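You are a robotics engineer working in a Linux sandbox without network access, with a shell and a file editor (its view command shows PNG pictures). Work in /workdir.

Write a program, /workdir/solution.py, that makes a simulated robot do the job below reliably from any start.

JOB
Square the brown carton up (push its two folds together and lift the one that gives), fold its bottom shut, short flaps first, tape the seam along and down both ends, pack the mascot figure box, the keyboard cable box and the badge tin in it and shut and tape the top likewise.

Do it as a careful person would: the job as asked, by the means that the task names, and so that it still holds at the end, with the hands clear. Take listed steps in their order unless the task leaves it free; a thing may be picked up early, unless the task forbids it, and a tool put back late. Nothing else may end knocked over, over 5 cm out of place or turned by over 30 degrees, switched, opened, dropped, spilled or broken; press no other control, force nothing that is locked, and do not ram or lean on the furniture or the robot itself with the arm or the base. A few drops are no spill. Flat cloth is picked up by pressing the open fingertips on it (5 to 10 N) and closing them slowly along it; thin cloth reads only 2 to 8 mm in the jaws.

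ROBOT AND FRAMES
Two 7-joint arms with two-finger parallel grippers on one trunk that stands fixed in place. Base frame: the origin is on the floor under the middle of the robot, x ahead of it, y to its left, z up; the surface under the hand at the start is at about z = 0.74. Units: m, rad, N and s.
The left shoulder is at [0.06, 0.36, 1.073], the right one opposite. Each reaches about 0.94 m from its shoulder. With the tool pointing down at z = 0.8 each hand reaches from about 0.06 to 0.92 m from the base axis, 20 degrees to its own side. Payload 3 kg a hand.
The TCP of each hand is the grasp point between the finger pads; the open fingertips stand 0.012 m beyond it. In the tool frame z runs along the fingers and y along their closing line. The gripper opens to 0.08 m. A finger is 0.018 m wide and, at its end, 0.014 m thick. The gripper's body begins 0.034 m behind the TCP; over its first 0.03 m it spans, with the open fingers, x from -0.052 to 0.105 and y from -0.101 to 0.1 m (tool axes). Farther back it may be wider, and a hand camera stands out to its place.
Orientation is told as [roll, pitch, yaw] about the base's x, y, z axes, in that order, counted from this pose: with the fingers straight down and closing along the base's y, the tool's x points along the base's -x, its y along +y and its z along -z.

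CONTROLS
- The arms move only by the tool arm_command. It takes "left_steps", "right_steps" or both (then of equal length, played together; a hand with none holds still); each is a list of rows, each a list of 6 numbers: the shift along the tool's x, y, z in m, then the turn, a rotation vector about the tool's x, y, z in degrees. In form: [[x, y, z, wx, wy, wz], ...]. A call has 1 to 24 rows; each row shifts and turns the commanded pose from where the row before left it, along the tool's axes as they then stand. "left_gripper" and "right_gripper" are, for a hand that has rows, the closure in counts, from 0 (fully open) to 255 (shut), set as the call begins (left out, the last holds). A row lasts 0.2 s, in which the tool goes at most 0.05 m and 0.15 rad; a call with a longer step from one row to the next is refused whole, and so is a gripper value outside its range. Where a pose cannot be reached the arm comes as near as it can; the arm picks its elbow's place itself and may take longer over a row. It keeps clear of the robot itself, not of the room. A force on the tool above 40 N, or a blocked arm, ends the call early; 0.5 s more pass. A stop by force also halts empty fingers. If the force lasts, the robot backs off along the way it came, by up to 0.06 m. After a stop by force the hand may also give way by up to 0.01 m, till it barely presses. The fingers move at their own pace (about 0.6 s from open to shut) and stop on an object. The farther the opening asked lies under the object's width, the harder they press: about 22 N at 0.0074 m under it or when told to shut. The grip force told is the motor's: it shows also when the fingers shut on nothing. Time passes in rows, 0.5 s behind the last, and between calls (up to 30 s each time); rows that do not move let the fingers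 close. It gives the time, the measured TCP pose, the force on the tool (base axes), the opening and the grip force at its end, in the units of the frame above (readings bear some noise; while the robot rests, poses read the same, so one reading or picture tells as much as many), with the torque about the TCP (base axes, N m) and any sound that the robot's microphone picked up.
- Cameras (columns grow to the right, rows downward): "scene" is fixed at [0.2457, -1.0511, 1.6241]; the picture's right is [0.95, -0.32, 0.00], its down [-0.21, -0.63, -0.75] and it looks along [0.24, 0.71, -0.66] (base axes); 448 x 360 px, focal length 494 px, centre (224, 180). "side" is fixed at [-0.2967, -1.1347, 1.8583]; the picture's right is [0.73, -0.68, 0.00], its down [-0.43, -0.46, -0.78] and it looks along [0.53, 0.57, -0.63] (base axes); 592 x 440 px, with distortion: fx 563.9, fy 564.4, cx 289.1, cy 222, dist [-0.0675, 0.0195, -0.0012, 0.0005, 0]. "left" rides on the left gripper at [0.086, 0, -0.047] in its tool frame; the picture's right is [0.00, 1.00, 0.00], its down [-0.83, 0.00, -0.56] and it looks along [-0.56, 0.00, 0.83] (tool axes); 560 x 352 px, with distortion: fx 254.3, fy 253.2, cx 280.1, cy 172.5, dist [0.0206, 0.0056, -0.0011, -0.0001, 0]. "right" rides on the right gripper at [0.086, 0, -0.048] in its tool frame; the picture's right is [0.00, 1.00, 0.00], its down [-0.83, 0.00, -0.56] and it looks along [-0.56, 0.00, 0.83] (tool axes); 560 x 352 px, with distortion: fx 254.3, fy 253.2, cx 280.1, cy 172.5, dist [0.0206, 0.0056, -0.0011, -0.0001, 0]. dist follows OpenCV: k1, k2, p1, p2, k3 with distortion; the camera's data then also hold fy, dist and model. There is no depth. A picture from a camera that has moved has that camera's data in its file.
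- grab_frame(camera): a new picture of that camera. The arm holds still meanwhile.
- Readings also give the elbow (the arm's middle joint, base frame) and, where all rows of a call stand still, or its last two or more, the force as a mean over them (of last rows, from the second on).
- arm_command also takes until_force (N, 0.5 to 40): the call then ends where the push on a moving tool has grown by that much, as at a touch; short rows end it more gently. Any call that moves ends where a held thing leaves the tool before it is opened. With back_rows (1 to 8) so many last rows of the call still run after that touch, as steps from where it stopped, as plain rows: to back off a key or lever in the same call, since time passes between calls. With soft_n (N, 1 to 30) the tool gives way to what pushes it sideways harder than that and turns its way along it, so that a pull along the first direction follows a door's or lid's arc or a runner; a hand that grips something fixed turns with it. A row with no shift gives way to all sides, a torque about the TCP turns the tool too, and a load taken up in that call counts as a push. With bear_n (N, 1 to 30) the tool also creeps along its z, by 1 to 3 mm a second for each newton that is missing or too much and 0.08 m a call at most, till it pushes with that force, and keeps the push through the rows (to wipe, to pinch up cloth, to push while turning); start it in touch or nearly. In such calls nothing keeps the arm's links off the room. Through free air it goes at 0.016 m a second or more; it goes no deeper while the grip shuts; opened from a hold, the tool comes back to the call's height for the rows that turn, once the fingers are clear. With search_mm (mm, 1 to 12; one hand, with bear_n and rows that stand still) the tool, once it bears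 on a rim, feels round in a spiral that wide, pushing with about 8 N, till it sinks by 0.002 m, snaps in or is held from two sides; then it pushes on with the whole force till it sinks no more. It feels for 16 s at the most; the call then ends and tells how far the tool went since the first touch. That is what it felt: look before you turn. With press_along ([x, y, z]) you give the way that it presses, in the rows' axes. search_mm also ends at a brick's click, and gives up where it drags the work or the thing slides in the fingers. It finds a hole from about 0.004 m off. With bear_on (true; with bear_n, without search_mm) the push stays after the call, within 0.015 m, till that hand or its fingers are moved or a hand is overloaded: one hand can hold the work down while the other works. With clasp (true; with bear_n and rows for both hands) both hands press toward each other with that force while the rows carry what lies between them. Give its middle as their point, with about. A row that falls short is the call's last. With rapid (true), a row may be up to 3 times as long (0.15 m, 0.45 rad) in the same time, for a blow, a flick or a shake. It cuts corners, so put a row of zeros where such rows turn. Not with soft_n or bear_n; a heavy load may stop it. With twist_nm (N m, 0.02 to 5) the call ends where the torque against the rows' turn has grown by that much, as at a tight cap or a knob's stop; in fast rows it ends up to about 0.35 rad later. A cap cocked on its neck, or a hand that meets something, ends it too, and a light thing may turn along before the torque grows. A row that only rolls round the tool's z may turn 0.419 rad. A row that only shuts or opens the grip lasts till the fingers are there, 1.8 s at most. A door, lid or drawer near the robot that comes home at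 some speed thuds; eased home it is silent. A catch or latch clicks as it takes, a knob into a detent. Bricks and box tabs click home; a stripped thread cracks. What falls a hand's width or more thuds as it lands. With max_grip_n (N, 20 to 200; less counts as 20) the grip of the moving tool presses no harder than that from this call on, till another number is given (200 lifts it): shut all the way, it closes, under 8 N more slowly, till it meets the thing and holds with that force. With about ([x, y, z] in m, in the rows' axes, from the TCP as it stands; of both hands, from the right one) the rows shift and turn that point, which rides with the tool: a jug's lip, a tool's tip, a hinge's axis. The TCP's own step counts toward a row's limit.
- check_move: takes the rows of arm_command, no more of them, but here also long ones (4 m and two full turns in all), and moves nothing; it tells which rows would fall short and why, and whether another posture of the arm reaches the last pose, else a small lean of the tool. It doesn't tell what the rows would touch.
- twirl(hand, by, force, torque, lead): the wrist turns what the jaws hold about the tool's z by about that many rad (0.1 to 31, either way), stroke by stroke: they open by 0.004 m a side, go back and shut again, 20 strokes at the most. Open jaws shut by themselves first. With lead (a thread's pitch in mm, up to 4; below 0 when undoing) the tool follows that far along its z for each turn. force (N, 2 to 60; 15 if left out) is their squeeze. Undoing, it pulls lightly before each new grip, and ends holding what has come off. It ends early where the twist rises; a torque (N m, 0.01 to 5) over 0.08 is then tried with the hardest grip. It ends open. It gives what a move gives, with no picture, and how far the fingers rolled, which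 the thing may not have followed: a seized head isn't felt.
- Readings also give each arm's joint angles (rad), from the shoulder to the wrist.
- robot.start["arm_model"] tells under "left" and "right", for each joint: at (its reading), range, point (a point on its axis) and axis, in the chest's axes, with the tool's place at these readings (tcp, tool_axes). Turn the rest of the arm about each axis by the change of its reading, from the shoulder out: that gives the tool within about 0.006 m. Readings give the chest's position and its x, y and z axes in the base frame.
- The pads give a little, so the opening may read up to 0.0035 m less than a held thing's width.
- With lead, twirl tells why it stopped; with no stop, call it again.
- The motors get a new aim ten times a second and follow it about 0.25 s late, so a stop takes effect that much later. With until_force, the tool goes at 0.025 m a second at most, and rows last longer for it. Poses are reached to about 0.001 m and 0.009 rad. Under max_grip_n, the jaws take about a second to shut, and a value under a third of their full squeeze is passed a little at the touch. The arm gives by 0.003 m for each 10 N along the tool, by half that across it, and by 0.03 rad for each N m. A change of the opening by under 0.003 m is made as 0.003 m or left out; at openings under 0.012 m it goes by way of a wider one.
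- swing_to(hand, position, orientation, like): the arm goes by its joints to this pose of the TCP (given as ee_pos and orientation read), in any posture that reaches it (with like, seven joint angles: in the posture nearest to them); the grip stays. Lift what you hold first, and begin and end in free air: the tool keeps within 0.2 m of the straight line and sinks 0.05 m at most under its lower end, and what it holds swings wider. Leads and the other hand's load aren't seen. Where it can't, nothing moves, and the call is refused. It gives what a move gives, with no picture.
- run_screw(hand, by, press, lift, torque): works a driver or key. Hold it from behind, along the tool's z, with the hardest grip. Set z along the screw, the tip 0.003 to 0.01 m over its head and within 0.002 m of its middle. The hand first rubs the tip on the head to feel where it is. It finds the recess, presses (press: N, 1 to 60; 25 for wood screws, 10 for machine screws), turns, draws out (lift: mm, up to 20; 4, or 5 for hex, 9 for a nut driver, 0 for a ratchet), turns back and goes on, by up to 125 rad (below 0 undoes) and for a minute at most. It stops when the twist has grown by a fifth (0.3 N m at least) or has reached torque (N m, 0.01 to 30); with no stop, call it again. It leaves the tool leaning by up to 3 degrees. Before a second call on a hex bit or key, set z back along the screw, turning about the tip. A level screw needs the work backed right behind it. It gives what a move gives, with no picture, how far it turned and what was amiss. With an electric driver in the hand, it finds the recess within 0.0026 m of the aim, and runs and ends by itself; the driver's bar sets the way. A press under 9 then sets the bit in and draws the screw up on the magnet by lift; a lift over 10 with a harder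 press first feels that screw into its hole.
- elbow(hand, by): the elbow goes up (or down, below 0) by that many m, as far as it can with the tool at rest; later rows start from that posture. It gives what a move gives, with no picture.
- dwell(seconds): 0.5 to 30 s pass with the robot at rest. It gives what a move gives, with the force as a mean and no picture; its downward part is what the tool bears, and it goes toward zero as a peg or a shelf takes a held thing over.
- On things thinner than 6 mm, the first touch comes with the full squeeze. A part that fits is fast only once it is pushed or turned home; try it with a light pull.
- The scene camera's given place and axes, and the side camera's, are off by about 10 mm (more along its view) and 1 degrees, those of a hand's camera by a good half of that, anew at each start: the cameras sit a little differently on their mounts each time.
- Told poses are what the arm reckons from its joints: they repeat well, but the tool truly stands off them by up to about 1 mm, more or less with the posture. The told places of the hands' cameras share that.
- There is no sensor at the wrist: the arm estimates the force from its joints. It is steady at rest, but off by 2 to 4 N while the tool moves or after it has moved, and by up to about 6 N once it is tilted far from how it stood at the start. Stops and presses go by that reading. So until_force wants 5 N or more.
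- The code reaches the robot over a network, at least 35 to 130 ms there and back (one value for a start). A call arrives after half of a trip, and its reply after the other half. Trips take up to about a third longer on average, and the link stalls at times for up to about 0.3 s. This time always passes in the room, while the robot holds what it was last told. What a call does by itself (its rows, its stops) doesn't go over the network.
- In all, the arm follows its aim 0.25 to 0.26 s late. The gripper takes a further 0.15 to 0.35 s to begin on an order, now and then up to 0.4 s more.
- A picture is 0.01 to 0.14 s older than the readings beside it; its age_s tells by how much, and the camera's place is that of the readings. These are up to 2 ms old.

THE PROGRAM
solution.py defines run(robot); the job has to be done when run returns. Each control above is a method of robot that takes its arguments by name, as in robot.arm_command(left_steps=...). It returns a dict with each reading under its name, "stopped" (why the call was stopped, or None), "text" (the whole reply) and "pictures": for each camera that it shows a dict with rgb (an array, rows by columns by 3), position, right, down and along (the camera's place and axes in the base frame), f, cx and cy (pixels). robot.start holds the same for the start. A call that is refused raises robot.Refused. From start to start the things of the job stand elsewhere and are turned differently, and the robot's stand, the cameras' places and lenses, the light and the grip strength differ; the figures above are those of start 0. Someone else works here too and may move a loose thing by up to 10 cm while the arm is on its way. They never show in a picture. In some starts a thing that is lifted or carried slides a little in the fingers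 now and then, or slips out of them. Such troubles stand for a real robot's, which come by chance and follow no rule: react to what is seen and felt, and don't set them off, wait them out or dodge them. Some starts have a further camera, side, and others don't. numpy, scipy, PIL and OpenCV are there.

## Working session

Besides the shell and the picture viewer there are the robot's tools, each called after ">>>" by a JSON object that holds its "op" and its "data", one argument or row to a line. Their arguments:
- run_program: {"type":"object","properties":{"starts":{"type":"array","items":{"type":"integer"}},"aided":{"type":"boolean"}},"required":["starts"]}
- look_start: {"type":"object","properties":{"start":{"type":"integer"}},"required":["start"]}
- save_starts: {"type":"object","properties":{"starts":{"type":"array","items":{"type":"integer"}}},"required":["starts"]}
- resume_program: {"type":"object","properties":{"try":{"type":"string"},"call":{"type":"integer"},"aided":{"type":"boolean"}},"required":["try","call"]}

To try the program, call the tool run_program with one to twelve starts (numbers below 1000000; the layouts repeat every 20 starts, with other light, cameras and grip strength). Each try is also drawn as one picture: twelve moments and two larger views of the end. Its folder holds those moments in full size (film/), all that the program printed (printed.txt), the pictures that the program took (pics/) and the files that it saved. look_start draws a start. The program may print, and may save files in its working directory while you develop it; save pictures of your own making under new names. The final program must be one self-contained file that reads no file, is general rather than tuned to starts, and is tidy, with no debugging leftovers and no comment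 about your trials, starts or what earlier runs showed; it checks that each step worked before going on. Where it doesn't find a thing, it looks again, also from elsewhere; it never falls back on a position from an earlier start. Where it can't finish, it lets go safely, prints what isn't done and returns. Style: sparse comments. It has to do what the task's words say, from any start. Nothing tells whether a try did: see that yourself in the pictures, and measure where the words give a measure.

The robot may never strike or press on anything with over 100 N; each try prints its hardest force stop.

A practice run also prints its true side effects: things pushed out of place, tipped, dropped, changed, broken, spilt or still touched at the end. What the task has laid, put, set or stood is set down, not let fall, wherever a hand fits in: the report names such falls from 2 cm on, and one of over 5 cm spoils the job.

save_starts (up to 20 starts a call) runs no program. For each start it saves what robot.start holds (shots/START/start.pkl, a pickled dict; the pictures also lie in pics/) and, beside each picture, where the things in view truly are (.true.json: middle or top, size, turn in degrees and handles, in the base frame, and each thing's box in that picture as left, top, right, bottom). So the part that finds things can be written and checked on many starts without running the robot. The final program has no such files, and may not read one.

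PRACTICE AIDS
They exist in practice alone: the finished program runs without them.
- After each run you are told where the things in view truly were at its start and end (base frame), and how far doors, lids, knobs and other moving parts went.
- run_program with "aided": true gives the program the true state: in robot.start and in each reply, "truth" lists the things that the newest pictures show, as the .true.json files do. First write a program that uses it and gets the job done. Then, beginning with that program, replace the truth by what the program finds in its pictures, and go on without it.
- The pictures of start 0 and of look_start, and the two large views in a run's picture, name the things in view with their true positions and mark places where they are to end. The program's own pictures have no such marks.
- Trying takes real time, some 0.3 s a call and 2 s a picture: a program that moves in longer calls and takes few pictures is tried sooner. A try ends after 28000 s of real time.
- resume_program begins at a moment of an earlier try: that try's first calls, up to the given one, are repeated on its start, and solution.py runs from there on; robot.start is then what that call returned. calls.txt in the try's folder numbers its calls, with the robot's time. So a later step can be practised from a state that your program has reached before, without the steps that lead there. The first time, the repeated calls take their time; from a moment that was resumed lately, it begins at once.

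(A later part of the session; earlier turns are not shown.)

```bash
cd /workdir; cat src/steps.py
```

```text
# ---------------------------------------------------------------- the job

CLEAR = TABLE + 0.34
SURVEY = (((0.36, 0.22, 1.20), (0.60, 0.20), 0), ((0.45, 0.12, 1.16), (0.52, 0.30), 50),
          ((0.50, 0.24, 1.20), (0.50, 0.20), 0), ((0.48, 0.40, 1.16), (0.56, 0.20), -50),
          ((0.60, 0.42, 1.18), (0.52, 0.16), -100))
RAISING = [(vec(0.48, -0.46, 1.15), down(60)), (vec(0.52, -0.46, 1.18), lean(heading(125), 45, -1)),
           (vec(0.54, -0.42, 1.22), lean(heading(135), 80, -1)), gun_in_hand(vec(0.54, -0.3, 1.04), heading(70), -10)]
TAPING_POSTURE = (-1.1, -1.3, 1.2, 2.8, -2.6, 0.5, 0.8)
# where the end walls are clasped: distance from the taped face, offset from the middle
TIPPING, RISING = (0.034, 0.042), (0.088, 0.033)
# lean when picking up, depth of the grip, sideways tilt and offset when setting down
PACKING = {'mascot figure box': (24, 0.011, -14, -0.012), 'keyboard cable box': (30, 0.008, 20, 0.017),
           'badge tin': (-18, 0.002, -4, -0.002)}


def spots(x, y, yaws, step=0.012):
    return np.array([(*p, yaw) for p in lattice(*zip(x, y), step) for yaw in yaws])


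def choose(candidates, gaps, enough, near, weight=0.03):
    """The spot with the most room, up to enough; of like ones the nearest."""
    best = np.argmax(np.minimum(gaps, enough) - weight * vec(*[Place(*c).gap(near) for c in candidates]))
    return Place(*candidates[best]), gaps[best]


class Job:
    def __init__(self, robot):
        self.arms = Arms(robot)
        self.eyes = Eyes(self.arms)
        self.items = {}
        self.flat = self.box = self.gun = self.tray = self.foot = self.edge = None
        self.home = self.home_room = None

    # ------------------------------------------------------------ looking and planning

    def survey(self):
        arms = self.arms
        arms.rise(CLEAR)
        views = []
        for (x, y, z), (tx, ty), yaw in SURVEY:
            arms.move(grip=dict.fromkeys(HANDS, OPEN), **{
                h: viewing(vec(x, s * (y + 0.08) - 0.12, z), vec(tx, s * (ty - 0.04) - 0.12, TABLE), s * yaw)
                for h, s in SIDE.items()})
            views += self.eyes.shoot(*HANDS)
        self.eyes.calibrate(views)
        self.flat, self.gun, self.items, self.tray, self.foot, self.edge = self.eyes.everything(views)

    def solids(self):
        return (gun_solids(self.gun) + [solid(self.tray, TRAY), leaflet_solid(self.foot)]
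                + [item_solid(name, *item) for name, item in self.items.items()])

    def patch(self, yaws, x=(0.12, 0.29), step=0.012):
        """Spots between the tape gun and the things to pack."""
        return spots(self.edge + vec(*x), self.gun.y + vec(0.19, 0.39), yaws, step)

    def look_at_flat(self):
        self.arms.rise(TABLE + 0.16)
        for _ in range(2):
            spot = Place(self.flat.x, self.flat.y, np.clip(self.flat.yaw, -115, -65))
            self.arms.move(**{h: viewing(spot.at(-0.24 * s, 0, 0.27), spot.at(-0.07 * s), spot.yaw + 90 - 90 * s)
                              for h, s in SIDE.items()})
            before, self.flat = self.flat, self.eyes.flat(self.eyes.shoot(*HANDS), self.flat)
            if self.flat.gap(before) < 0.04:
                break

    def look_at_box(self, state):
        self.arms.rise(CLEAR)
        for _ in range(2):
            spot = Place(self.box.x, self.box.y, 90)
            self.arms.move(grip=dict.fromkeys(HANDS, OPEN), **{
                h: viewing(spot.at(0.17 * s, 0.17, 0.43), spot.at(0.05 * s, 0, 0.12), -15 * s) for h, s in SIDE.items()})
            self.arms.untwist()
            before, self.box = self.box, self.eyes.box(self.eyes.shoot(*HANDS), self.box, state)
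            if self.box.gap(before) < 0.06:
                break

    def elbow_room(self, candidates):
        """The room there is to fold, pack and tape the carton at these spots."""
        rim = RIM['top']
        shape = underside(outline(END, FACE), hand_points(
            on_short_flaps(ORIGIN, rim, -0.03, 0.045), on_short_flaps(ORIGIN, rim, 0.022, -0.018),
            *[pinching_long_flap(ORIGIN, rim, h, a, b) for h in HANDS for a, b in ((0, 0), (0, 0.05), (35, 0), (66, 0))]))
        fixed = gun_solids(self.gun) + [solid(self.tray, TRAY), leaflet_solid(self.foot)]
        reaching = hand_points(on_gun(self.gun), *map(self.best_grasp, self.items)) * vec(1, 1, 0) + TABLE * Z
        x, yaw = candidates[:, 0], candidates[:, 2]
        return np.min([room(shape, candidates, fixed),
                       [distance(reaching, [solid(Place(*c), (2 * END, 2 * FACE, 0.3), -0.1)]).min() for c in candidates],
                       0.015 + leeway([{'left': on_lid(ORIGIN, RIM['bottom'], 0.1)}], candidates),
                       x - 0.465 - 0.005 * np.maximum(92 - yaw, 0), x - self.edge - 0.085, 0.045 - 0.005 * np.abs(yaw - 92)], 0)

    def plan_home(self):
        candidates = spots((0.48, 0.58), self.gun.y + vec(0.19, 0.39), (89, 92, 95))
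        self.home, self.home_room = choose(candidates, self.elbow_room(candidates), 0.035, Place(0.53, -0.12, 92))
        note('home', self.home, self.home_room)

    # ------------------------------------------------------------ squaring up

    def make_room(self):
        """Slides the flat carton until the fingers fit beside both folds."""
        body = outline(0.18, 0.126)
        shape = underside(hand_points(squeeze(ORIGIN, *SQUEEZE[0][:4], -0.005)), body)
        moments = [squeeze(ORIGIN, *key) for key in SQUEEZE]
        for tries in range(8):
            self.look_at_flat()
            flat, solids = self.flat, self.solids()
            candidates = in_reach(moments, self.patch(range(-110, -69, 5), step=0.006))
            goal, best = choose(candidates, room(shape, candidates, solids), 0.012, flat, 0.05)
            gap = room(shape, flat.spot, solids)[0]
            note('flat', flat, gap, goal, best)
            if (abs(flat.yaw + 90) < 26 and flat.x > self.edge + 0.105 and gap > min(0.004, best - 0.001 * (2 + tries))
                    and (len(in_reach(moments, flat.spot)) or flat.gap(goal) < 0.02)):
                return
            turn = wrap(goal.yaw - flat.yaw)
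            stops = self.patch(flat.yaw + np.clip(turn * np.linspace(0.4 * (abs(turn) > 45), 1, 5), -45, 45))
            stops = np.vstack([goal.spot[:int(abs(turn) <= 45)], stops])
            ends = [flat.spot, goal.spot] if abs(turn) < 90 else [flat.spot]
            gaps = np.min([room(body, end + k * (stops - end), solids) for end in ends for k in (0.33, 0.67, 1)], 0)
            self.slide(choose(stops, gaps, min(0.002, room(body, flat.spot, solids)[0]), goal, 0.02)[0])
        raise Trouble('there is no room to squeeze the carton')

    def slide(self, goal):
        turn = wrap(goal.yaw - self.flat.yaw)
        start = Place(self.flat.x, self.flat.y, -90 - min(turn, 0))
        end = Place(goal.x, goal.y, start.yaw + turn)
        note('slide', goal)
        self.arms.play([on_flat(start, 0.1), on_flat(start, 0.012)], grip=dict.fromkeys(HANDS, counts(0.04)))
        self.arms.play([on_flat(start, -0.003)], 0.005)
        self.arms.play([on_flat(start.toward(end, k), -0.003) for k in np.linspace(0, 1, 3 + int(abs(turn) / 4))], 0.012)
        self.arms.play([on_flat(end, 0.008)], 0.006)
        self.flat = goal

    def squeezing(self):
        return (self.arms.force('right') - self.arms.force('left')) @ self.flat.u / 2

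    def square_up(self):
        arms = self.arms
        self.make_room()
        flat = self.flat
        moments = [upend(ORIGIN, 0.126, 90, s) for s in (0, 0.027, 0.054)]
        candidates = in_reach(moments, self.patch(range(-105, -69, 5), (0.11, 0.29)))
        shape = underside(outline(0.1, 0.14), hand_points(*moments))
        stand, gap = choose(candidates, room(shape, candidates, self.solids()), 0.02, flat)
        note('stand', stand, gap)
        keys = np.array(SQUEEZE, float)
        beside = squeeze(flat, *keys[0, :4], -0.005)
        arms.play([{h: shifted(p, z * Z) for h, p in beside.items()} for z in (0.08, 0.025)],
                  grip=dict.fromkeys(HANDS, counts(0.049)))
        arms.play([beside], 0.008)
        note('beside', *[arms.lag(h) * 1000 for h in HANDS])
        arms.play([squeeze(flat, *keys[0])], 0.004)
        keys[:2, 4] += np.clip(0.0005 * (26 - self.squeezing()), 0, 0.008)
        arms.play([squeeze(flat, *keys[0])], 0.002)
        note('pressed', *[arms.lag(h) * 1000 for h in HANDS])
        arms.play([squeeze(flat, *key) for key in ramp(keys[:2], (2, 9, 9, 9, 1)) + ramp(keys[1:3], (3.5, 4, 4, 4, 1))[1:]])
        note('lifted', *[arms.lag(h) * 1000 for h in HANDS])
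        turned = flat.moved(0.03, 0, min(-92 - flat.yaw, 0)).moved(-0.03)
        arms.play([squeeze(flat.toward(turned, np.clip((key[1] - 25) / 25 + (key[0] > 128), 0, 1)), *key)
                   for key in ramp(keys[2:], (4.5, 4, 4, 4, 1))[1:]])
        note('diamond', *[arms.lag(h) * 1000 for h in HANDS])
        start = turned.moved(*(sum(p for p, _ in squeeze(ORIGIN, *SQUEEZE[-1]).values())[:2] / 2))
        arms.play([upend(start, z, 0) for z in (0.16, 0.175, 0.195)]
                  + [upend(start.toward(stand, k), 0.21, 90 * k) for k in np.linspace(0, 1, 16)]
                  + [upend(stand, z, 90) for z in (0.18, 0.15, 0.135, 0.13, 0.126)])
        note('stood', *[arms.lag(h) * 1000 for h in HANDS])
        arms.play([upend(stand, 0.126, 90, s) for s in (0.002, 0.005, 0.012, 0.02, 0.03, 0.04, 0.048, 0.056)])
        arms.play([upend(stand, z, 90, s) for z, s in ((0.14, 0.064), (0.18, 0.08), (0.34, 0.09))])
        self.box = stand.moved(turn=141)

    def carry(self, end, lift=0.008):
        """Takes the standing carton by its near flap to where it is worked on."""
        arms, rim, box = self.arms, RIM[end], self.box
        arms.move(right=shifted(arms.aim['right'], -0.1 * Y), left=over_near_flap(box, rim, 0.06), grip={'left': counts(0.05)})
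        arms.move(0.02, left=over_near_flap(box, rim))
        arms.grip(left=SHUT)
        note('pinch', arms.width('left'))
        arms.move(0.02, left=[over_near_flap(box.toward(self.home, k), rim, lift) for k in np.linspace(0, 1, 6)])
        arms.move(0.004, left=over_near_flap(self.home, rim))
        arms.grip(left=counts(0.04))
        arms.move(left=over_near_flap(self.home, rim, 0.06))
        self.box = self.home

    def bring_home(self, end, state):
        for _ in range(3):
            self.look_at_box(state)
            note('box', self.box)
            if self.elbow_room(self.box.spot)[0] > min(0.015, self.home_room - 0.006):
                return
            self.carry(end, 0.008 if end == 'bottom' or self.items else 0)
        raise Trouble('the carton cannot be moved into reach')

    # ------------------------------------------------------------ folding

    def fold_short_flaps(self, end):
        arms, rim, box = self.arms, RIM[end], self.box
        arms.play([on_short_flaps(box, rim, -0.035, 0.13), on_short_flaps(box, rim, -0.03, 0.045)])
        arms.play([on_short_flaps(box, rim, 0.022, 0.045), on_short_flaps(box, rim, 0.022, 0.002)], 0.008)
        arms.play([on_short_flaps(box, rim, 0.022, -0.016)], 0.005)
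        note('shorts', *[arms.lag(h) * 1000 for h in HANDS])
        arms.play([on_short_flaps(box, rim, 0.022, 0.06)], 0.015)
        arms.play([on_short_flaps(box, rim, 0, 0.12)])

    def fold_long_flaps(self, end):
        arms, rim, box = self.arms, RIM[end], self.box

        def pinch(hand, angle, back=0):
            return pinching_long_flap(box, rim, hand, angle, back)

        def approach(hand):
            p, R = pinch(hand, 0, 0.05)
            return [(p + 0.16 * Z, lean(SIDE[hand] * box.u, 25, -1)), (p + 0.06 * Z, R), (p, R)]

        arms.move(left=approach('left'), right=[across_short_flaps(box, rim, z) for z in (0.2, 0.13, 0.05)],
                  grip={'left': counts(0.04), 'right': OPEN})
        arms.move(0.012, left=pinch('left', 0), right=across_short_flaps(box, rim, -0.004))
        arms.grip(left=SHUT)
        note('far pinched', arms.width('left'), arms.lag('right') * 1000)
        arms.move(left=[pinch('left', a) for a in range(3, 37, 3)])
        note('far 36')
        arms.move(right=across_short_flaps(box, rim, 0.14))
        arms.move(right=approach('right'), grip={'right': counts(0.04)})
        arms.move(0.012, left=[pinch('left', a) for a in range(42, 67, 6)],
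                  right=[pinch('right', 0, b) for b in np.linspace(0.04, 0, 5)])
        arms.grip(right=SHUT)
        note('near pinched', arms.width('right'))
        arms.move(right=[pinch('right', a) for a in (*range(3, 30, 3), *range(30, 67, 6))])
        note('both 66')
        arms.play([{h: pinch(h, a) for h in HANDS} for a in range(60, 35, -6)])
        arms.grip(**dict.fromkeys(HANDS, counts(0.035)))
        arms.play([{h: pinch(h, 36, 0.05) for h in HANDS}], 0.02)
        arms.play([{h: shifted(pinch(h, 36, 0.05), 0.1 * Z) for h in HANDS},
                   {h: (box.at(0.2 * s, 0, rim + 0.2), down(0)) for h, s in SIDE.items()}])

    def hold_seam(self, end):
        arms, rim, box = self.arms, RIM[end], self.box
        arms.move(left=[on_seam(box, rim, 0.04, z) for z in (0.13, 0.065)], grip={'left': OPEN})
        for height, opening in ((0.04, 0.08), (0.025, 0.06), (0.01, 0.045), (-0.006, 0.035)):
            arms.move(0.006, left=on_seam(box, rim, 0.04, height), grip={'left': counts(opening)})
        note('held', arms.lag('left') * 1000)

    # ------------------------------------------------------------ taping

    def take_gun(self):
        arms = self.arms
        for _ in range(4):
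            arms.rise(TABLE + 0.28, 'right')
            arms.move(right=viewing(self.gun.at(-0.13, -0.02, 0.3), self.gun.at(-0.02), self.gun.yaw), grip={'right': OPEN})
            self.gun = self.eyes.gun(self.eyes.shoot('right'), self.gun)
            arms.move(right=[on_gun(self.gun, 0.15), on_gun(self.gun, 0.04)], grip={'right': counts(0.06)})
            if arms.move(0.008, right=on_gun(self.gun), until_force=12, must=False):
                arms.grip(right=SHUT)
                note('gun', arms.width('right'))
                if 0.016 < arms.width('right') < 0.028:
                    arms.move(right=on_gun(self.gun, 0.3))
                    return
                arms.grip(right=OPEN)
        raise Trouble('the tape gun cannot be picked up')

    def return_gun(self):
        arms = self.arms
        arms.move(right=[on_gun(self.gun, 0.3), on_gun(self.gun, 0.02)])
        arms.move(0.004, right=on_gun(self.gun, -0.002), until_force=10, must=False)
        arms.grip(right=counts(0.06))
        arms.move(right=on_gun(self.gun, 0.3))

    def tape(self, end):
        arms = self.arms
        self.take_gun()
        self.raise_gun()
        self.box = self.eyes.box(self.eyes.shoot('left'), self.box, (end, 'ajar'))
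        self.hold_seam(end)
        self.lay_tape(end)
        self.lower_gun()
        self.return_gun()

    def raise_gun(self):
        arms = self.arms
        arms.move(left=viewing(self.box.at(0.3, 0.05, 0.4), self.box.at(0.05, 0, 0.12), -40), right=RAISING[0])
        arms.move(right=RAISING[1:])
        arms.swing('right', RAISING[-1], TAPING_POSTURE)
        note('swung')
        arms.move(right=gun_in_hand(self.box.at(-0.13, 0, 0.3), self.box.u, -10))
        note('ready')

    def lower_gun(self):
        self.arms.move(right=RAISING[::-1])
        note('lowered')
        self.arms.untwist()

    def lay_tape(self, end):
        """Up the right end wall, along the seam, down the left end wall, and cuts the tape there."""
        arms, rim, box = self.arms, RIM[end], self.box
        p, R = gun_in_hand(vec(0, 0, 0), X, 0)
        roller, error = -R.T @ p, vec(0, 0, 0)

        def at(along, height, tilt):
            return gun_in_hand(box.at(along, 0, rim + 0.006 + height) + error, box.u, tilt)

        def bear(key, normal, lag):
            nonlocal error
            for _ in range(6):
                arms.move(0.004, right=at(*key))
                missing = lag - arms.lag('right', roller) @ normal
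                note('bear', missing * 1000, error * 1000)
                if abs(missing) < 0.0013:
                    return
                error = error - missing * normal
            raise Trouble('the tape gun does not find the carton')

        def corner(side, tilts):
            return [at(side * (END + 0.006 * sin(a)), 0.009 * cos(a) - 0.002, t) for a, t in tilts]

        aside = [(box.at(s, 0, rim + z), lean(box.u, t)) for s, z, t in ((0.04, 0.08, 12), (0.07, 0.22, 25), (0.14, 0.36, 45))]
        arms.move(right=[at(-0.18, 0.07, -10), at(-0.155, 0, -25), at(-0.14, -0.055, -46)])
        bear((-END - 0.007, -0.055, -46), -box.u, 0.004)
        arms.move(0.008, right=[at(-END - 0.006, -0.002, -46)] + corner(-1, ((68, -42), (45, -38), (22, -32), (0, -26)))
                  + [at(-0.07, 0.007, -12)])
        bear((-0.07, 0.007, -12), Z, 0.003)
        error = error * Z
        note('on top')
        arms.move(left=aside)
        arms.move(0.012, right=[at(0.04, 0.007, 20), at(0.095, 0.007, 45)])
        note('edge', arms.lag('right', roller) * 1000)
        arms.move(left=[aside[1], on_lid(box, rim, 0.1), on_lid(box, rim, 0.015)])
        arms.move(0.004, left=on_lid(box, rim, -0.008))
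        note('lid', arms.lag('left') * 1000)
        arms.move(0.006, right=corner(1, ((0, 54), (22, 56), (45, 58), (68, 58), (90, 58))) + [at(END + 0.006, -0.015, 58)])
        bear((END + 0.006, -0.015, 58), box.u, 0.004)
        arms.heard = ''
        arms.move(0.008, right=at(END + 0.006, -0.078, 58))
        note('down', arms.lag('right', roller) * 1000)
        arms.move(right=[at(END + 0.007, -0.078, t) for t in range(54, 33, -4)])
        note('cut', arms.lag('right', roller) * 1000, arms.heard)
        arms.move(0.008, right=at(0.15, -0.07, 36))
        note('off', arms.heard)
        arms.move(left=[on_lid(box, rim, 0.1), *aside[1:], shifted(aside[2], 0.2 * box.u + 0.05 * Z)])
        arms.move(right=[at(0.15, 0.03, 20), at(0.05, 0.06, 0)])

    # ------------------------------------------------------------ turning over

    def quarter_turn(self, start, goal, corners, rolls):
        """Turns the carton about the line between its clasped end walls; corners are (v, z) from that line."""
        arms = self.arms

        def height(turn):
            return max(-v * sin(turn) - z * cos(turn) for v, z in corners)

        def hands(k, lift, left_gap=-0.005, right_gap=None):
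            return clasp(start.toward(goal, k), height(90 * k) + lift, rolls[0] + k * (rolls[1] - rolls[0]),
                         left_gap, left_gap if right_gap is None else right_gap)

        arms.play([hands(0, 0.1, 0.03), hands(0, 0.04, 0.018)], grip={'left': counts(0.05), 'right': SHUT})
        arms.play([hands(0, 0, 0.012)], 0.015)
        arms.play([hands(0, 0, 0.004, 0.012), hands(0, 0, -0.004, 0.012), hands(0, 0, -0.009, -0.001)], 0.004)
        start = start.moved(-0.004)
        note('clasp', *[arms.lag(h) * 1000 for h in HANDS])
        arms.play([hands(0, 0.006), hands(0, 0.014)] + [hands(k, 0.014 + 0.02 * sin(180 * k)) for k in np.linspace(0.05, 1, 20)], 0.03)
        note('turned', *[arms.lag(h) * 1000 for h in HANDS])
        arms.play([hands(1, 0), hands(1, 0, 0.004)], 0.004)
        arms.play([hands(1, 0.003, 0.012), hands(1, 0.05, 0.018), hands(1, 0.12, 0.03)])

    def free_spot(self, body, moments, x, near):
        candidates = in_reach(moments, self.patch(range(77, 108, 5), x))
        shape = underside(body, hand_points(*moments))
        spot, gap = choose(candidates, room(shape, candidates, self.solids()), 0.018, near, 0.06)
        note('flip', spot, gap)
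        return spot

    def turn_over(self):
        arms, tall = self.arms, RIM['bottom'] + 0.007
        upright = self.free_spot(outline(END, FACE), [clasp(ORIGIN.moved(0, -RISING[1]), RISING[0], 0, 0.012, 0.012)],
                                 (0.11, 0.33), self.home)
        face = self.free_spot(outline(END, tall / 2) + tall / 2 * Y,
                              [clasp(ORIGIN.moved(0, TIPPING[0]), FACE + TIPPING[1], 45, 0.012, 0.012),
                               clasp(ORIGIN.moved(0, RISING[0]), FACE + RISING[1], -90, 0.012, 0.012)],
                              (0.17, 0.38), upright.moved(0, -0.06))
        arms.play([{h: (self.box.at(0.2 * s, 0, 0.36), lean(s * self.box.u, 25, -1)) for h, s in SIDE.items()}])
        self.quarter_turn(self.box.moved(0, TIPPING[1]), face.moved(0, TIPPING[0]),
                          [(v - TIPPING[1], TIPPING[0] - z) for v in (-FACE, FACE) for z in (0, tall)], (-45, 45))
        self.quarter_turn(face.moved(0, RISING[0]), upright.moved(0, -RISING[1]),
                          [(v - RISING[0], z - RISING[1]) for v in (0, tall) for z in (-FACE, FACE)], (-90, 0))
        self.box = upright
        arms.play([{h: (upright.at(0.2 * s, 0, 0.3), down(0)) for h, s in SIDE.items()}])

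    # ------------------------------------------------------------ packing

    def best_grasp(self, name, box=None):
        item = self.items[name]
        yaws = range(0, 226, 15) if 'tin' in name else wrap(item[0].yaw + vec(-90, 90)) + 90
        grasps = [on_item(item, *PACKING[name][:2], yaw) for yaw in yaws]
        near = [item_solid(n, *other) for n, other in self.items.items() if n != name and 'tin' not in name]
        near += [solid(box, (2 * END, 2 * FACE, 0.18))] if box else [solid(Place(0.55, self.gun.y + 0.2, 0), (0.3, 0.3, 0.18))]
        return max(grasps, key=lambda g: min(distance(hand_points(g), near).min(), 0.04) + min(leeway([{'left': g}])[0], 0.08)
                   - 0.01 * abs(wrap(bearing(g[1][:, 0]) - 140)) / 90 - (g[1][1, 0] < -0.7))

    def pick(self, name):
        arms = self.arms
        for _ in range(4):
            p, R = self.best_grasp(name, self.box)
            place, yaw = self.items[name][0], bearing(R[:, 0])
            arms.rise(TABLE + 0.28, 'left')
            arms.move(left=[(arms.aim['left'][0], down(-60)),
                            viewing(place.at(z=0.3) + 0.1 * heading(yaw), place.at(), yaw + 180)], grip={'left': counts(0.072)})
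            self.items[name] = self.eyes.item(name, self.eyes.shoot('left'), self.items[name])
            if self.items[name][0].gap(place) > 0.03:
                continue
            p, R = self.best_grasp(name, self.box)
            arms.move(left=[(p + 0.2 * Z, R), (p + 0.035 * Z, R)])
            if arms.move(0.008, left=(p, R), until_force=12, must=False):
                arms.grip(left=SHUT)
                arms.move(left=(p + 0.27 * Z, R))
                note('picked', name, arms.width('left'))
                if abs(arms.width('left') - ITEMS[name][1]) < 0.006:
                    return
            arms.grip(left=counts(0.072))
        raise Trouble(f'the {name} cannot be picked up')

    def pack(self, name):
        arms, key = self.arms, PACKING[name][2:]
        self.pick(name)
        del self.items[name]
        box = self.box = self.eyes.box(self.eyes.shoot('right'), self.box, ('top', 'open'))
        arms.move(left=[(arms.aim['left'][0], down(-60)), in_box(box, *key, 0.29), in_box(box, *key, 0.23)])
        arms.move(0.005, left=in_box(box, *key, 0.07), until_force=7, must=False)
        note('placed', name, (arms.pose('left')[0] - box.at()) * 1000)
        arms.grip(left=counts(0.068))
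        arms.move(0.025, left=in_box(box, *key, 0.25))
        arms.move(left=viewing(box.at(0, 0.02, 0.36), box.at(), 0))
        self.eyes.shoot('left'); t = TRUTH[name]
        note('lies', (np.array([box.u, box.v, Z]) @ (vec(*t['centre']) - box.at())) * 1000, t['yaw'], t['tilt'])
```

```bash
cd /workdir; cat src/stub.py src/dev.py exp/m2.py exp/t3.py; cat mk.sh tools/res.sh
```

```text
def note(tag, *a):
    A = JOB[0].arms if JOB else None
    f = lambda x: f'({x.x:.3f},{x.y:.3f},{x.yaw:.0f})' if isinstance(x, Place) else f'{x:.3f}' if isinstance(x, (float, np.floating)) else str(x.round(1)) if isinstance(x, np.ndarray) else str(x)
    s = f"{getattr(A, 'n', 0)} {tag} " + ' '.join(map(f, a))
    _notes.write(f"{s} | t={A.now['t']:.0f} F{A.force('left').round()}{A.force('right').round()} {cart()} q" + ' '.join(str(vec(*A.now[h + '_joint angles']).round(1)) for h in HANDS) + '\n'); _notes.flush()
JOB = []
_notes = open('notes.txt', 'w')
def fresh(n):
    t = TRUTH.get(n)
    return t if t and t.get('k') == _take.k else None
def true_box(up):
    c = TRUTH['brown carton']; a = heading(c['yaw']); n = np.cross(Z, a) * (1 if up == 'bottom' else -1)
    w = [TRUTH.get(f'brown carton {k} wall') for k in ('left', 'right', 'back')]
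    al = max((x for x in w[:2] if x), key=lambda x: x['k'])['now']
    if w[0] and w[1] and min(w[0]['k'], w[1]['k']) > c['k']:
        l, r = vec(*w[0]['centre']), vec(*w[1]['centre']); m = (l + r) / 2; yaw = bearing(l - r)
    else:
        m = vec(*c['centre']) + 0.0767 * sin(al) * n + 0.075 * cos(al) * a; yaw = c['yaw']
    return Place(m[0], m[1], 90 + wrap(yaw - 90, 180))
class Eyes:
    def __init__(self, arms): self.arms = arms
    def shoot(self, *hands):
        out = []
        for h in hands:
            self.arms.call('grab_frame', camera=h); out.append(self.arms.n)
        return out
    def calibrate(self, views): pass
    def log(self, kind, views, guess, found, *more):
        P = lambda p: [p.x, p.y, p.yaw] if p else None
        open('looks.jsonl', 'a').write(json.dumps([kind, views, P(guess), P(found), *more]) + '\n'); return found
    def everything(self, views):
        P = lambda t: Place(*t['centre'][:2], t['yaw'])
        lead = TRUTH['purple lead']['centre']; e, y0 = lead[0] - .305, lead[1] - .345
        l = TRUTH.get('carton leaflet'); leaf = P(l) if l else Place(e + .505, y0 - .22, -90)
        return (self.flat(views, None), self.gun(views, None), {n: self.item(n, views, None) for n in ITEMS}, P(TRUTH['keyboard cable box']), leaf.moved(0, -.0965), e)
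    def flat(self, views, guess):
        t = max((TRUTH.get(n, {'k': -1}) for n in ('brown carton inside', 'brown carton')), key=lambda t: t['k'])
        return self.log('flat', views, guess, Place(*t['top'][:2], t['yaw']).moved(.075, .045) if 'top' in t else Place(*t['centre'][:2], t['yaw']).moved(.075))
    def gun(self, views, guess):
        t = TRUTH['red tape gun']; return self.log('gun', views, guess, Place(*t['centre'][:2], t['yaw']))
    def item(self, name, views, guess):
        t = TRUTH[name]; return self.log(name, views, guess and guess[0], Place(*t['centre'][:2], t['yaw'])), ITEMS[name], t['foot_top_z'][0] - TABLE
    def box(self, views, guess, state):
        return self.log('box', views, guess, true_box(state[0]), state)


# ================================================================ DEV ONLY
import json
np.set_printoptions(precision=3, suppress=True, linewidth=170)
TRUTH = {}
_log = open('truth.jsonl', 'w')
_rows = open('rows.jsonl', 'w')
_call = Arms.call
def _take(o, name=''):
    tr = o.get('truth')
    if isinstance(tr, dict): tr = tr.get('things', tr)
    _take.k = getattr(_take, 'k', 0) + 1
    for t in tr or []: TRUTH[t['name']] = dict(t, k=_take.k)
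    if name == 'grab_frame': _log.write(json.dumps({'k': _take.k - 1, 'things': tr}) + '\n'); _log.flush()
def _dev_call(self, name, **args):
    q0 = {h: list(self.now[h + '_joint angles']) for h in HANDS}; t0 = self.now['t']
    o = _call(self, name, **args); _take(o, name)
    if name in ('arm_command', 'swing_to', 'elbow'): _rows.write(json.dumps([name, args, q0, {h: list(o[h + '_joint angles']) for h in HANDS}, o['t'] - t0, [str(v) for k, v in o.items() if 'reach' in k]]) + '\n'); _rows.flush()
    self.n = getattr(self, 'n', 0) + 1
    return o
Arms.call = _dev_call
def pic(A, *cams):
    for c in cams:
        if c in A.robot.start.get('pictures', {}) or c != 'side':
            try: A.call('grab_frame', camera=c)
            except A.robot.Refused: pass
def T(n): return TRUTH['brown carton' + (' ' + n if n else '')]
def cart():
    s = ' '.join(f"{n[13:].replace(' flap','').replace(' bottom','B').replace(' top','T').replace(' wall','W')}={t['now']:.0f}" for n, t in sorted(TRUTH.items()) if 'now' in t and n.startswith('brown'))
    c = TRUTH.get('brown carton', {})
    return f"C{c.get('centre')} {c.get('yaw')} {c.get('tilt')} {s}"
def say(A, tag, q=False, c=True):
    print(f"[{tag}] t={A.now['t']:.0f} F", A.force('left').round(), A.force('right').round(), cart() if c else '')
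    if q: print('     q', *(vec(*A.now[h + '_joint angles']).round(2) for h in HANDS))
import pickle, base64
def prepare(J, end):
    J.bring_home(end, (end, 'open')); J.fold_short_flaps(end); J.look_at_box((end, 'shorts')); note('box', J.box)
    J.fold_long_flaps(end); J.look_at_box((end, 'ajar')); note('box', J.box)
def taping(J, end):
    J.tape(end); J.look_at_box((end, 'shut')); note('box', J.box); pic(J.arms, 'scene')
def packing(J, name):
    J.arms.move(right=viewing(J.box.at(-0.24, 0.17, 0.43), J.box.at(-0.05, 0, 0.12), 15)); J.pack(name)
STAGES = [('survey', lambda J: (J.survey(), J.plan_home())), ('square', lambda J: J.square_up()), ('foldB', lambda J: prepare(J, 'bottom')),
          ('tapeB', lambda J: taping(J, 'bottom')), ('flip', lambda J: J.turn_over()), ('home', lambda J: J.bring_home('top', ('top', 'open'))),
          *[(n[:4], lambda J, n=n: packing(J, n)) for n in ITEMS], ('foldT', lambda J: prepare(J, 'top')), ('tapeT', lambda J: taping(J, 'top'))]
def freeze(x):
    if isinstance(x, Place): return ('PLACE', x.x, x.y, x.yaw)
    if isinstance(x, dict): return {k: freeze(v) for k, v in x.items() if k not in ('arms', 'eyes')}
    return type(x)(map(freeze, x)) if type(x) in (list, tuple) else x
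def thaw(x):
    if type(x) is tuple and len(x) == 4 and isinstance(x[0], str) and x[0] == 'PLACE': return Place(*x[1:])
    if isinstance(x, dict): return {k: thaw(v) for k, v in x.items()}
    return type(x)(map(thaw, x)) if type(x) in (list, tuple) else x
def run(robot):
    J = Job(robot); JOB.append(J); A = J.arms; names = [n for n, _ in STAGES]; first, last = 0, len(names)
    if 'RESUME' in globals():
        name, A.n, A.aim, job, eyes, truth, _take.k = thaw(pickle.loads(base64.b64decode(RESUME)))
        J.__dict__.update(job); J.eyes.__dict__.update(eyes); TRUTH.update(truth); first = names.index(name)
        if UNTIL: last = names.index(UNTIL) + 1
    else: _take(robot.start); A.n = 0
    try:
        for name, stage in STAGES[first:last]:
            if 'MOCK' not in globals(): pickle.dump(freeze((name, A.n, A.aim, J.__dict__, J.eyes.__dict__, TRUTH, _take.k)), open(f'state_{name}.pkl', 'wb'))
            stage(J)
    except (Trouble, robot.Refused) as e:
        note('TROUBLE', e); print('TROUBLE', e); pic(A, 'scene', 'side')
def grip_test(J, ug, zg, beta, flip):
    A = J.arms; t = TRUTH['red tape gun']; gun = Place(*t['centre'][:2], t['yaw'])
    Rg = frame(sin(beta) * X - cos(beta) * Z, y=Y * flip); pg = vec(ug, -.016, zg)   # hand in gun frame (origin on the table)
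    def hand(p, G): return p + G @ pg, G @ Rg
    G0 = np.column_stack([gun.u, gun.v, Z]); p0 = gun.at()
    def rel(tag):
        t = TRUTH['red tape gun']; p, R = A.pose('right'); c = Rg @ R.T @ (vec(*t['centre']) - p) + pg
        print(tag, 'F', A.force('right').round(), 'w', round(A.width('right') * 1000, 1), 'G', round(A.now['right_grasp_force']), 'centre', (c * 1000).round(1), 'M', vec(*A.now['right_wrist_torque']).round(2))
    A.swing('right', (vec(.5, -.45, 1.1), down(0)))
    if flip < 0: A.move(right=(vec(.5, -.45, 1.05), down(100)))
    A.move(right=[hand(p0 + .15 * Z, G0), hand(p0 + .04 * Z, G0)], grip={'right': counts(.05)}); A.move(.008, right=hand(p0, G0)); pic(A, 'side'); rel('at'); A.grip(right=SHUT); rel('shut')
    A.move(.01, right=hand(p0 + .03 * Z, G0)); rel('lift3')
    A.move(right=hand(p0 + .3 * Z, G0)); pic(A, 'side'); rel('lift')
    def at(r, f, phi):
        u, v = -cos(phi) * Z - sin(phi) * f, sin(phi) * Z - cos(phi) * f; G = np.column_stack([u, v, np.cross(u, v)])
        return hand(r - G @ vec(.1415, -.049, .029), G)
    f = heading(175)
    path = [hand(p0 + .3 * Z, G0), hand(vec(.55, -.42, 1.05), rot(Z, -50 if flip > 0 else 0) @ rot(Y, 30)), at(vec(.6, -.2, .9), f, 0)]
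    A.move(right=path[1:]); pic(A, 'side'); rel('hung')
    for phi in (45, -30):
        A.move(right=at(vec(.58, -.2, .78), f, phi)); pic(A, 'side'); rel(f'free{phi}')
        for z in (.758, .754, .750, .745, .740, .735):
            A.move(.004, right=at(vec(.58, -.2, z), f, phi)); rel(z)
        pic(A, 'side'); A.move(right=at(vec(.58, -.2, .80), f, phi)); rel('off')
    A.move(right=path[::-1]); A.move(.02, right=hand(p0 + .004 * Z, G0)); A.grip(right=counts(.05)); A.move(right=hand(p0 + .2 * Z, G0)); pic(A, 'side')
    if flip < 0: A.move(right=(vec(.5, -.45, 1.05), down(100)))
def run(robot):
    J = Job(robot); JOB.append(J); A = J.arms; _take(robot.start)
    A.swing('left', (vec(.45, .4, 1.15), down(-30)))
    if abs(robot.start['right_ee_pos'][0] - .6148) < .002:
        for a in ((-.052, .031, -16, 1), (-.112, .034, 45, -1)):
            print(a)
            try: grip_test(J, *a)
            except Trouble as e: print('TROUBLE', e, [str(v) for k, v in A.now.items() if 'reach' in k]); break
        return
    def slow(p):
        path = between(A.aim['right'], p, int(np.ceil(max(np.linalg.norm(p[0] - A.aim['right'][0]) / .03, Rotation.from_matrix(p[1].T @ A.aim['right'][1]).magnitude() / .12))))
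        for x in path:
            if not A.move(right=x, must=False): return
    def still(n): A.move(right=[A.aim['right']] * n)
    A.swing('right', (vec(.5, -.45, 1.15), down(0))); still(1); still(5)
    A.call('elbow', hand='right', by=-.08); still(1); still(5); still(20)
    for i in range(4): A.move(right=[shifted(A.aim['right'], .001 * (k % 2) * Z) for k in range(1, 7)])
    for p in RAISING: slow(p)
    for i in range(3): A.call('elbow', hand='right', by=-.06)
    still(10); A.swing('right', RAISING[-1], TAPING_POSTURE); still(10)
    for i in range(3): A.move(right=[shifted(A.aim['right'], .001 * (k % 2) * Z) for k in range(1, 7)])
    for i in range(2): A.call('elbow', hand='right', by=-.06)
    b = Place(.55, -.15, 78)
    for s, h, f in [(-.15, .05, -20), (-.14, -.055, -46), (-.114, 0, -46), (-.105, .007, -26), (-.07, .007, -12), (.04, .007, 20)]: slow(gun_in_hand(b.at(s, 0, .179 + h), b.u, f))
#!/bin/bash
cat "$@" > /workdir/solution.py && python3 -m py_compile /workdir/solution.py
#!/bin/bash
# res.sh RUN STAGE [UNTIL]: appends the saved state to solution.py, prints the call to resume from
python3 - "$@" <<'P'
import sys,glob,pickle,base64
f=sorted(glob.glob(f'runs/{sys.argv[1]}*/state_{sys.argv[2]}.pkl'))[-1]; b=open(f,'rb').read()
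open('solution.py','a').write(f"\nRESUME = {base64.b64encode(b)!r}\nUNTIL = {(sys.argv[3:] or [None])[0]!r}\n"); print(f.split('/')[1], 'call', pickle.loads(b)[1])
P
```

>>> {"op": "run_program", "data": {
  "starts": [0,1],
  "aided": true
}}

```text
start 0: the program ran to its end; ended at 111 s after 73 calls; force stops 0; side effects: none; picture: runs/059_start0/film.png
truly, at the start (base frame, m): brown carton middle [0.515, -0.175, 0.742], turned -90.0 degrees; mascot figure box middle [0.445, 0.007, 0.767], turned 174.0 degrees; brown carton inside top [0.47, -0.175, 0.818], turned -90.0 degrees; keyboard cable box middle [0.461, 0.1, 0.762], turned 170.0 degrees; badge tin middle [0.477, 0.194, 0.761], turned 170.0 degrees; prize board middle [0.461, 0.1, 0.743], turned 170.0 degrees; brown carton back top flap middle [0.604, -0.325, 0.751], turned to 0.0 degrees (shut 90.0, open 0.0); brown carton back wall middle [0.515, -0.325, 0.751], turned to 178.0 degrees (shut 90.0, open 0.0); brown carton right wall middle [0.515, -0.355, 0.744], turned to 2.0 degrees (shut 90.0, open 0.0); brown carton front top flap middle [0.604, -0.175, 0.742], turned to 0.0 degrees (shut 90.0, open 0.0); brown carton left top flap middle [0.6, -0.145, 0.748], turned to 0.0 degrees (shut 90.0, open 0.0); purple lead middle [0.655, 0.295, 0.743]; brown carton left wall middle [0.515, -0.145, 0.748], turned to 2.0 degrees (shut 90.0, open 0.0); brown carton back bottom flap middle [0.426, -0.325, 0.751], turned to 0.0 degrees (shut 90.0, open 0.0); brown carton right bottom flap middle [0.43, -0.355, 0.744], turned to -0.0 degrees (shut 90.0, open 0.0); red tape gun middle [0.535, -0.525, 0.769], turned 10.0 degrees
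truly, at the end (base frame, m): brown carton middle [0.515, -0.175, 0.742], turned -90.0 degrees; mascot figure box middle [0.445, 0.007, 0.767], turned 174.0 degrees; brown carton inside top [0.47, -0.175, 0.818], turned -90.0 degrees; keyboard cable box middle [0.461, 0.1, 0.762], turned 170.0 degrees; badge tin middle [0.477, 0.194, 0.761], turned 170.0 degrees; red tape gun middle [0.534, -0.522, 0.769], turned 10.0 degrees; brown carton right wall middle [0.515, -0.355, 0.744], turned to 2.0 degrees (shut 90.0, open 0.0); brown carton back wall middle [0.515, -0.325, 0.751], turned to 178.0 degrees (shut 90.0, open 0.0); brown carton right bottom flap middle [0.43, -0.355, 0.744], turned to -0.0 degrees (shut 90.0, open 0.0); brown carton back bottom flap middle [0.426, -0.325, 0.751], turned to 0.0 degrees (shut 90.0, open 0.0); brown carton right top flap middle [0.6, -0.355, 0.744], turned to 0.0 degrees (shut 90.0, open 0.0); brown carton back top flap middle [0.604, -0.325, 0.751], turned to 0.0 degrees (shut 90.0, open 0.0); brown carton front bottom flap middle [0.426, -0.175, 0.742], turned to 0.0 degrees (shut 90.0, open 0.0); brown carton front top flap middle [0.604, -0.175, 0.742], turned to 0.0 degrees (shut 90.0, open 0.0); brown carton left wall middle [0.515, -0.145, 0.748], turned to 2.0 degrees (shut 90.0, open 0.0); brown carton left bottom flap middle [0.43, -0.145, 0.748], turned to 0.0 degrees (shut 90.0, open 0.0)
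truly, parts that move: brown carton back top flap turns from 90 (shut) to 0 (open) degrees: 0 at the start, 0 to 0 on the way, 0 at the end; brown carton back wall turns from 90 (shut) to 0 (open) degrees: 178 at the start, 178 to 178 on the way, 178 at the end; brown carton right wall turns from 90 (shut) to 0 (open) degrees: 2 at the start, 2 to 2 on the way, 2 at the end; brown carton front top flap turns from 90 (shut) to 0 (open) degrees: 0 at the start, 0 to 0 on the way, 0 at the end; brown carton left top flap turns from 90 (shut) to 0 (open) degrees: 0 at the start, 0 to 0.5 on the way, 0.4 at the end; brown carton left wall turns from 90 (shut) to 0 (open) degrees: 2 at the start, 2 to 2 on the way, 2 at the end; brown carton back bottom flap turns from 90 (shut) to 0 (open) degrees: 0 at the start, 0 to 0 on the way, 0 at the end; brown carton right bottom flap turns from 90 (shut) to 0 (open) degrees: -0 at the start, -0 to -0 on the way, -0 at the end
-12.    1.5  -4.1] M [-0.25  0.08 -0.07]
off F [-1. -0. -6.] w 21.8 G 22 centre [-11.8   1.1  -3.9] M [-0.23  0.17 -0.18]
free-30 F [-1.  2. -4.] w 21.8 G 22 centre [-12.7   1.9  -3.4] M [-0.48 -0.2   0.  ]
0.758 F [-2.  1. -3.] w 21.8 G 22 centre [-12.5   2.   -3.5] M [-0.46  0.01  0.01]
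0.754 F [-1.  1. -5.] w 21.8 G 22 centre [-12.4   2.2  -4. ] M [-0.43  0.04 -0.01]
0.75 F [-1.  2. -4.] w 21.8 G 22 centre [-12.6   1.1  -2.9] M [-0.35 -0.06 -0.12]
0.745 F [-1.  2. -5.] w 21.8 G 22 centre [-11.9   1.5  -2.9] M [-0.34 -0.17 -0.04]
0.74 F [-1.  2. -5.] w 21.8 G 22 centre [-12.8   1.9  -3.5] M [-0.32 -0.1  -0.05]
0.735 F [-2.  1. -5.] w 21.8 G 22 centre [-12.3   1.5  -3.6] M [-0.43 -0.19 -0.27]
off F [-1.  1. -6.] w 21.8 G 22 centre [-13.    1.9  -3. ] M [-0.25 -0.06 -0.12]
(-0.112, 0.034, 45, -1)
at F [-2.  1.  1.] w 49.9 G 0 centre [-0.2 -0.7 28.7] M [ 0.03 -0.43 -0.12]
shut F [-2.  1.  1.] w 21.8 G 22 centre [-0.2 -0.3 28.5] M [ 0.08 -0.35 -0.24]
lift3 F [-4.  0. -4.] w 21.8 G 22 centre [-0.2  1.3 24.1] M [-0.34  0.18 -0.13]
lift F [-3.  0. -4.] w 21.8 G 22 centre [-0.9  0.5 16.2] M [-0.32  0.23 -0.08]
hung F [-2.  0. -2.] w 21.8 G 22 centre [ 0.3  1.3 16.1] M [-0.3  -0.05 -0.18]
free45 F [-0.  2. -4.] w 22.2 G 22 centre [ 0.6  0.5 16.6] M [-0.42  0.24 -0.02]
0.758 F [-1.  1.  1.] w 21.8 G 22 centre [ 0.5  2.2 16.4] M [-0.43 -0.45  0.09]
0.754 F [-4.  2.  4.] w 21.8 G 22 centre [-0.1  3.2 16.1] M [-0.45 -0.86 -0.15]
0.75 F [-4.  1.  6.] w 22.2 G 22 centre [-0.7  5.2 15.7] M [-0.49 -1.01 -0.09]
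0.745 F [-2.  2.  6.] w 22.6 G 22 centre [-1.3  7.2 15.8] M [-0.5  -1.12 -0.05]
0.74 F [-3.  2.  6.] w 23.4 G 22 centre [-2.4 10.2 15. ] M [-0.39 -1.13  0.02]
0.735 F [-1.  3.  5.] w 24.2 G 22 centre [-3.4 13.  15.4] M [-0.38 -1.3   0.01]
off F [-2.  1. -5.] w 22.2 G 22 centre [ 0.2 -0.7 15. ] M [-0.22  0.22 -0.16]
free-30 F [-0.  1. -3.] w 21.8 G 22 centre [ -8.4   2.5 -12.5] M [-0.43 -0.43 -0.14]
0.758 F [-0.  2. -2.] w 21.8 G 22 centre [ -8.3   2.2 -12.2] M [-0.59 -0.35  0.09]
0.754 F [ 0.  2. -2.] w 21.8 G 22 centre [ -8.7   1.7 -12. ] M [-0.54 -0.35  0.09]
0.75 F [ 0.  2. -1.] w 21.8 G 22 centre [ -8.1   1.7 -11.5] M [-0.23 -0.02  0.15]
0.745 F [-1.  1.  4.] w 21.8 G 22 centre [ -8.2   1.6 -11.8] M [-0.14  0.22  0.  ]
0.74 F [-2.  1.  2.] w 22.2 G 22 centre [ -9.1  -1.3 -14.2] M [-0.02  0.38 -0.06]
0.735 F [-0.  2.  1.] w 22.6 G 22 centre [-10.3  -4.1 -16.9] M [-0.15  0.3   0.09]
off F [ 0.  0. -2.] w 21.8 G 22 centre [ -8.9   2.3 -13.4] M [-0.72 -0.37  0.04]

start 1: the program ran to its end; ended at 94 s after 83 calls; force stops 0; side effects: none; picture: runs/059_start1/film.png
truly, at the start (base frame, m): brown carton middle [0.544, -0.041, 0.742], turned -106.0 degrees; mascot figure box middle [0.609, 0.194, 0.767], turned 95.0 degrees; brown carton inside top [0.501, -0.029, 0.818], turned -106.0 degrees; keyboard cable box middle [0.704, 0.196, 0.762], turned 91.0 degrees; badge tin middle [0.799, 0.198, 0.761], turned 91.0 degrees; brown carton back wall middle [0.503, -0.185, 0.751], turned to 178.0 degrees (shut 90.0, open 0.0); brown carton right wall middle [0.494, -0.214, 0.744], turned to 2.0 degrees (shut 90.0, open 0.0); brown carton back top flap middle [0.588, -0.21, 0.751], turned to 0.0 degrees (shut 90.0, open 0.0); brown carton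 back bottom flap middle [0.417, -0.161, 0.751], turned to 0.0 degrees (shut 90.0, open 0.0); brown carton right top flap middle [0.576, -0.238, 0.744], turned to -0.0 degrees (shut 90.0, open 0.0); brown carton right bottom flap middle [0.413, -0.191, 0.744], turned to -0.0 degrees (shut 90.0, open 0.0); brown carton left wall middle [0.552, -0.012, 0.748], turned to 2.0 degrees (shut 90.0, open 0.0); brown carton front top flap middle [0.629, -0.066, 0.742], turned to 0.0 degrees (shut 90.0, open 0.0); brown carton front bottom flap middle [0.458, -0.017, 0.742], turned to 0.0 degrees (shut 90.0, open 0.0); brown carton left top flap middle [0.634, -0.036, 0.748], turned to 0.0 degrees (shut 90.0, open 0.0); brown carton left bottom flap middle [0.47, 0.011, 0.748], turned to 0.0 degrees (shut 90.0, open 0.0)
truly, at the end (base frame, m): brown carton middle [0.544, -0.041, 0.742], turned -106.0 degrees; mascot figure box middle [0.609, 0.194, 0.767], turned 95.0 degrees; brown carton inside top [0.501, -0.029, 0.818], turned -106.0 degrees; keyboard cable box middle [0.704, 0.196, 0.762], turned 91.0 degrees; badge tin middle [0.799, 0.198, 0.761], turned 91.0 degrees; brown carton left wall middle [0.552, -0.012, 0.748], turned to 2.0 degrees (shut 90.0, open 0.0); brown carton left top flap middle [0.634, -0.036, 0.748], turned to 0.0 degrees (shut 90.0, open 0.0); brown carton front top flap middle [0.629, -0.066, 0.742], turned to 0.0 degrees (shut 90.0, open 0.0); brown carton back wall middle [0.503, -0.185, 0.751], turned to 178.0 degrees (shut 90.0, open 0.0); brown carton left bottom flap middle [0.47, 0.011, 0.748], turned to 0.0 degrees (shut 90.0, open 0.0); brown carton back top flap middle [0.588, -0.21, 0.751], turned to 0.0 degrees (shut 90.0, open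 0.0); brown carton front bottom flap middle [0.458, -0.017, 0.742], turned to 0.0 degrees (shut 90.0, open 0.0); brown carton right wall middle [0.494, -0.214, 0.744], turned to 2.0 degrees (shut 90.0, open 0.0); brown carton back bottom flap middle [0.417, -0.161, 0.751], turned to 0.0 degrees (shut 90.0, open 0.0); brown carton right top flap middle [0.576, -0.238, 0.744], turned to -0.0 degrees (shut 90.0, open 0.0); brown carton right bottom flap middle [0.413, -0.191, 0.744], turned to -0.0 degrees (shut 90.0, open 0.0)
truly, parts that move: brown carton back wall turns from 90 (shut) to 0 (open) degrees: 178 at the start, 178 to 178 on the way, 178 at the end; brown carton right wall turns from 90 (shut) to 0 (open) degrees: 2 at the start, 2 to 2 on the way, 2 at the end; brown carton back top flap turns from 90 (shut) to 0 (open) degrees: 0 at the start, 0 to 0 on the way, 0 at the end; brown carton back bottom flap turns from 90 (shut) to 0 (open) degrees: 0 at the start, 0 to 0 on the way, 0 at the end; brown carton right top flap turns from 90 (shut) to 0 (open) degrees: -0 at the start, -0 to -0 on the way, -0 at the end; brown carton right bottom flap turns from 90 (shut) to 0 (open) degrees: -0 at the start, -0 to -0 on the way, -0 at the end; brown carton left wall turns from 90 (shut) to 0 (open) degrees: 2 at the start, 2 to 2 on the way, 2 at the end; brown carton front top flap turns from 90 (shut) to 0 (open) degrees: 0 at the start, 0 to 0 on the way, 0 at the end
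```

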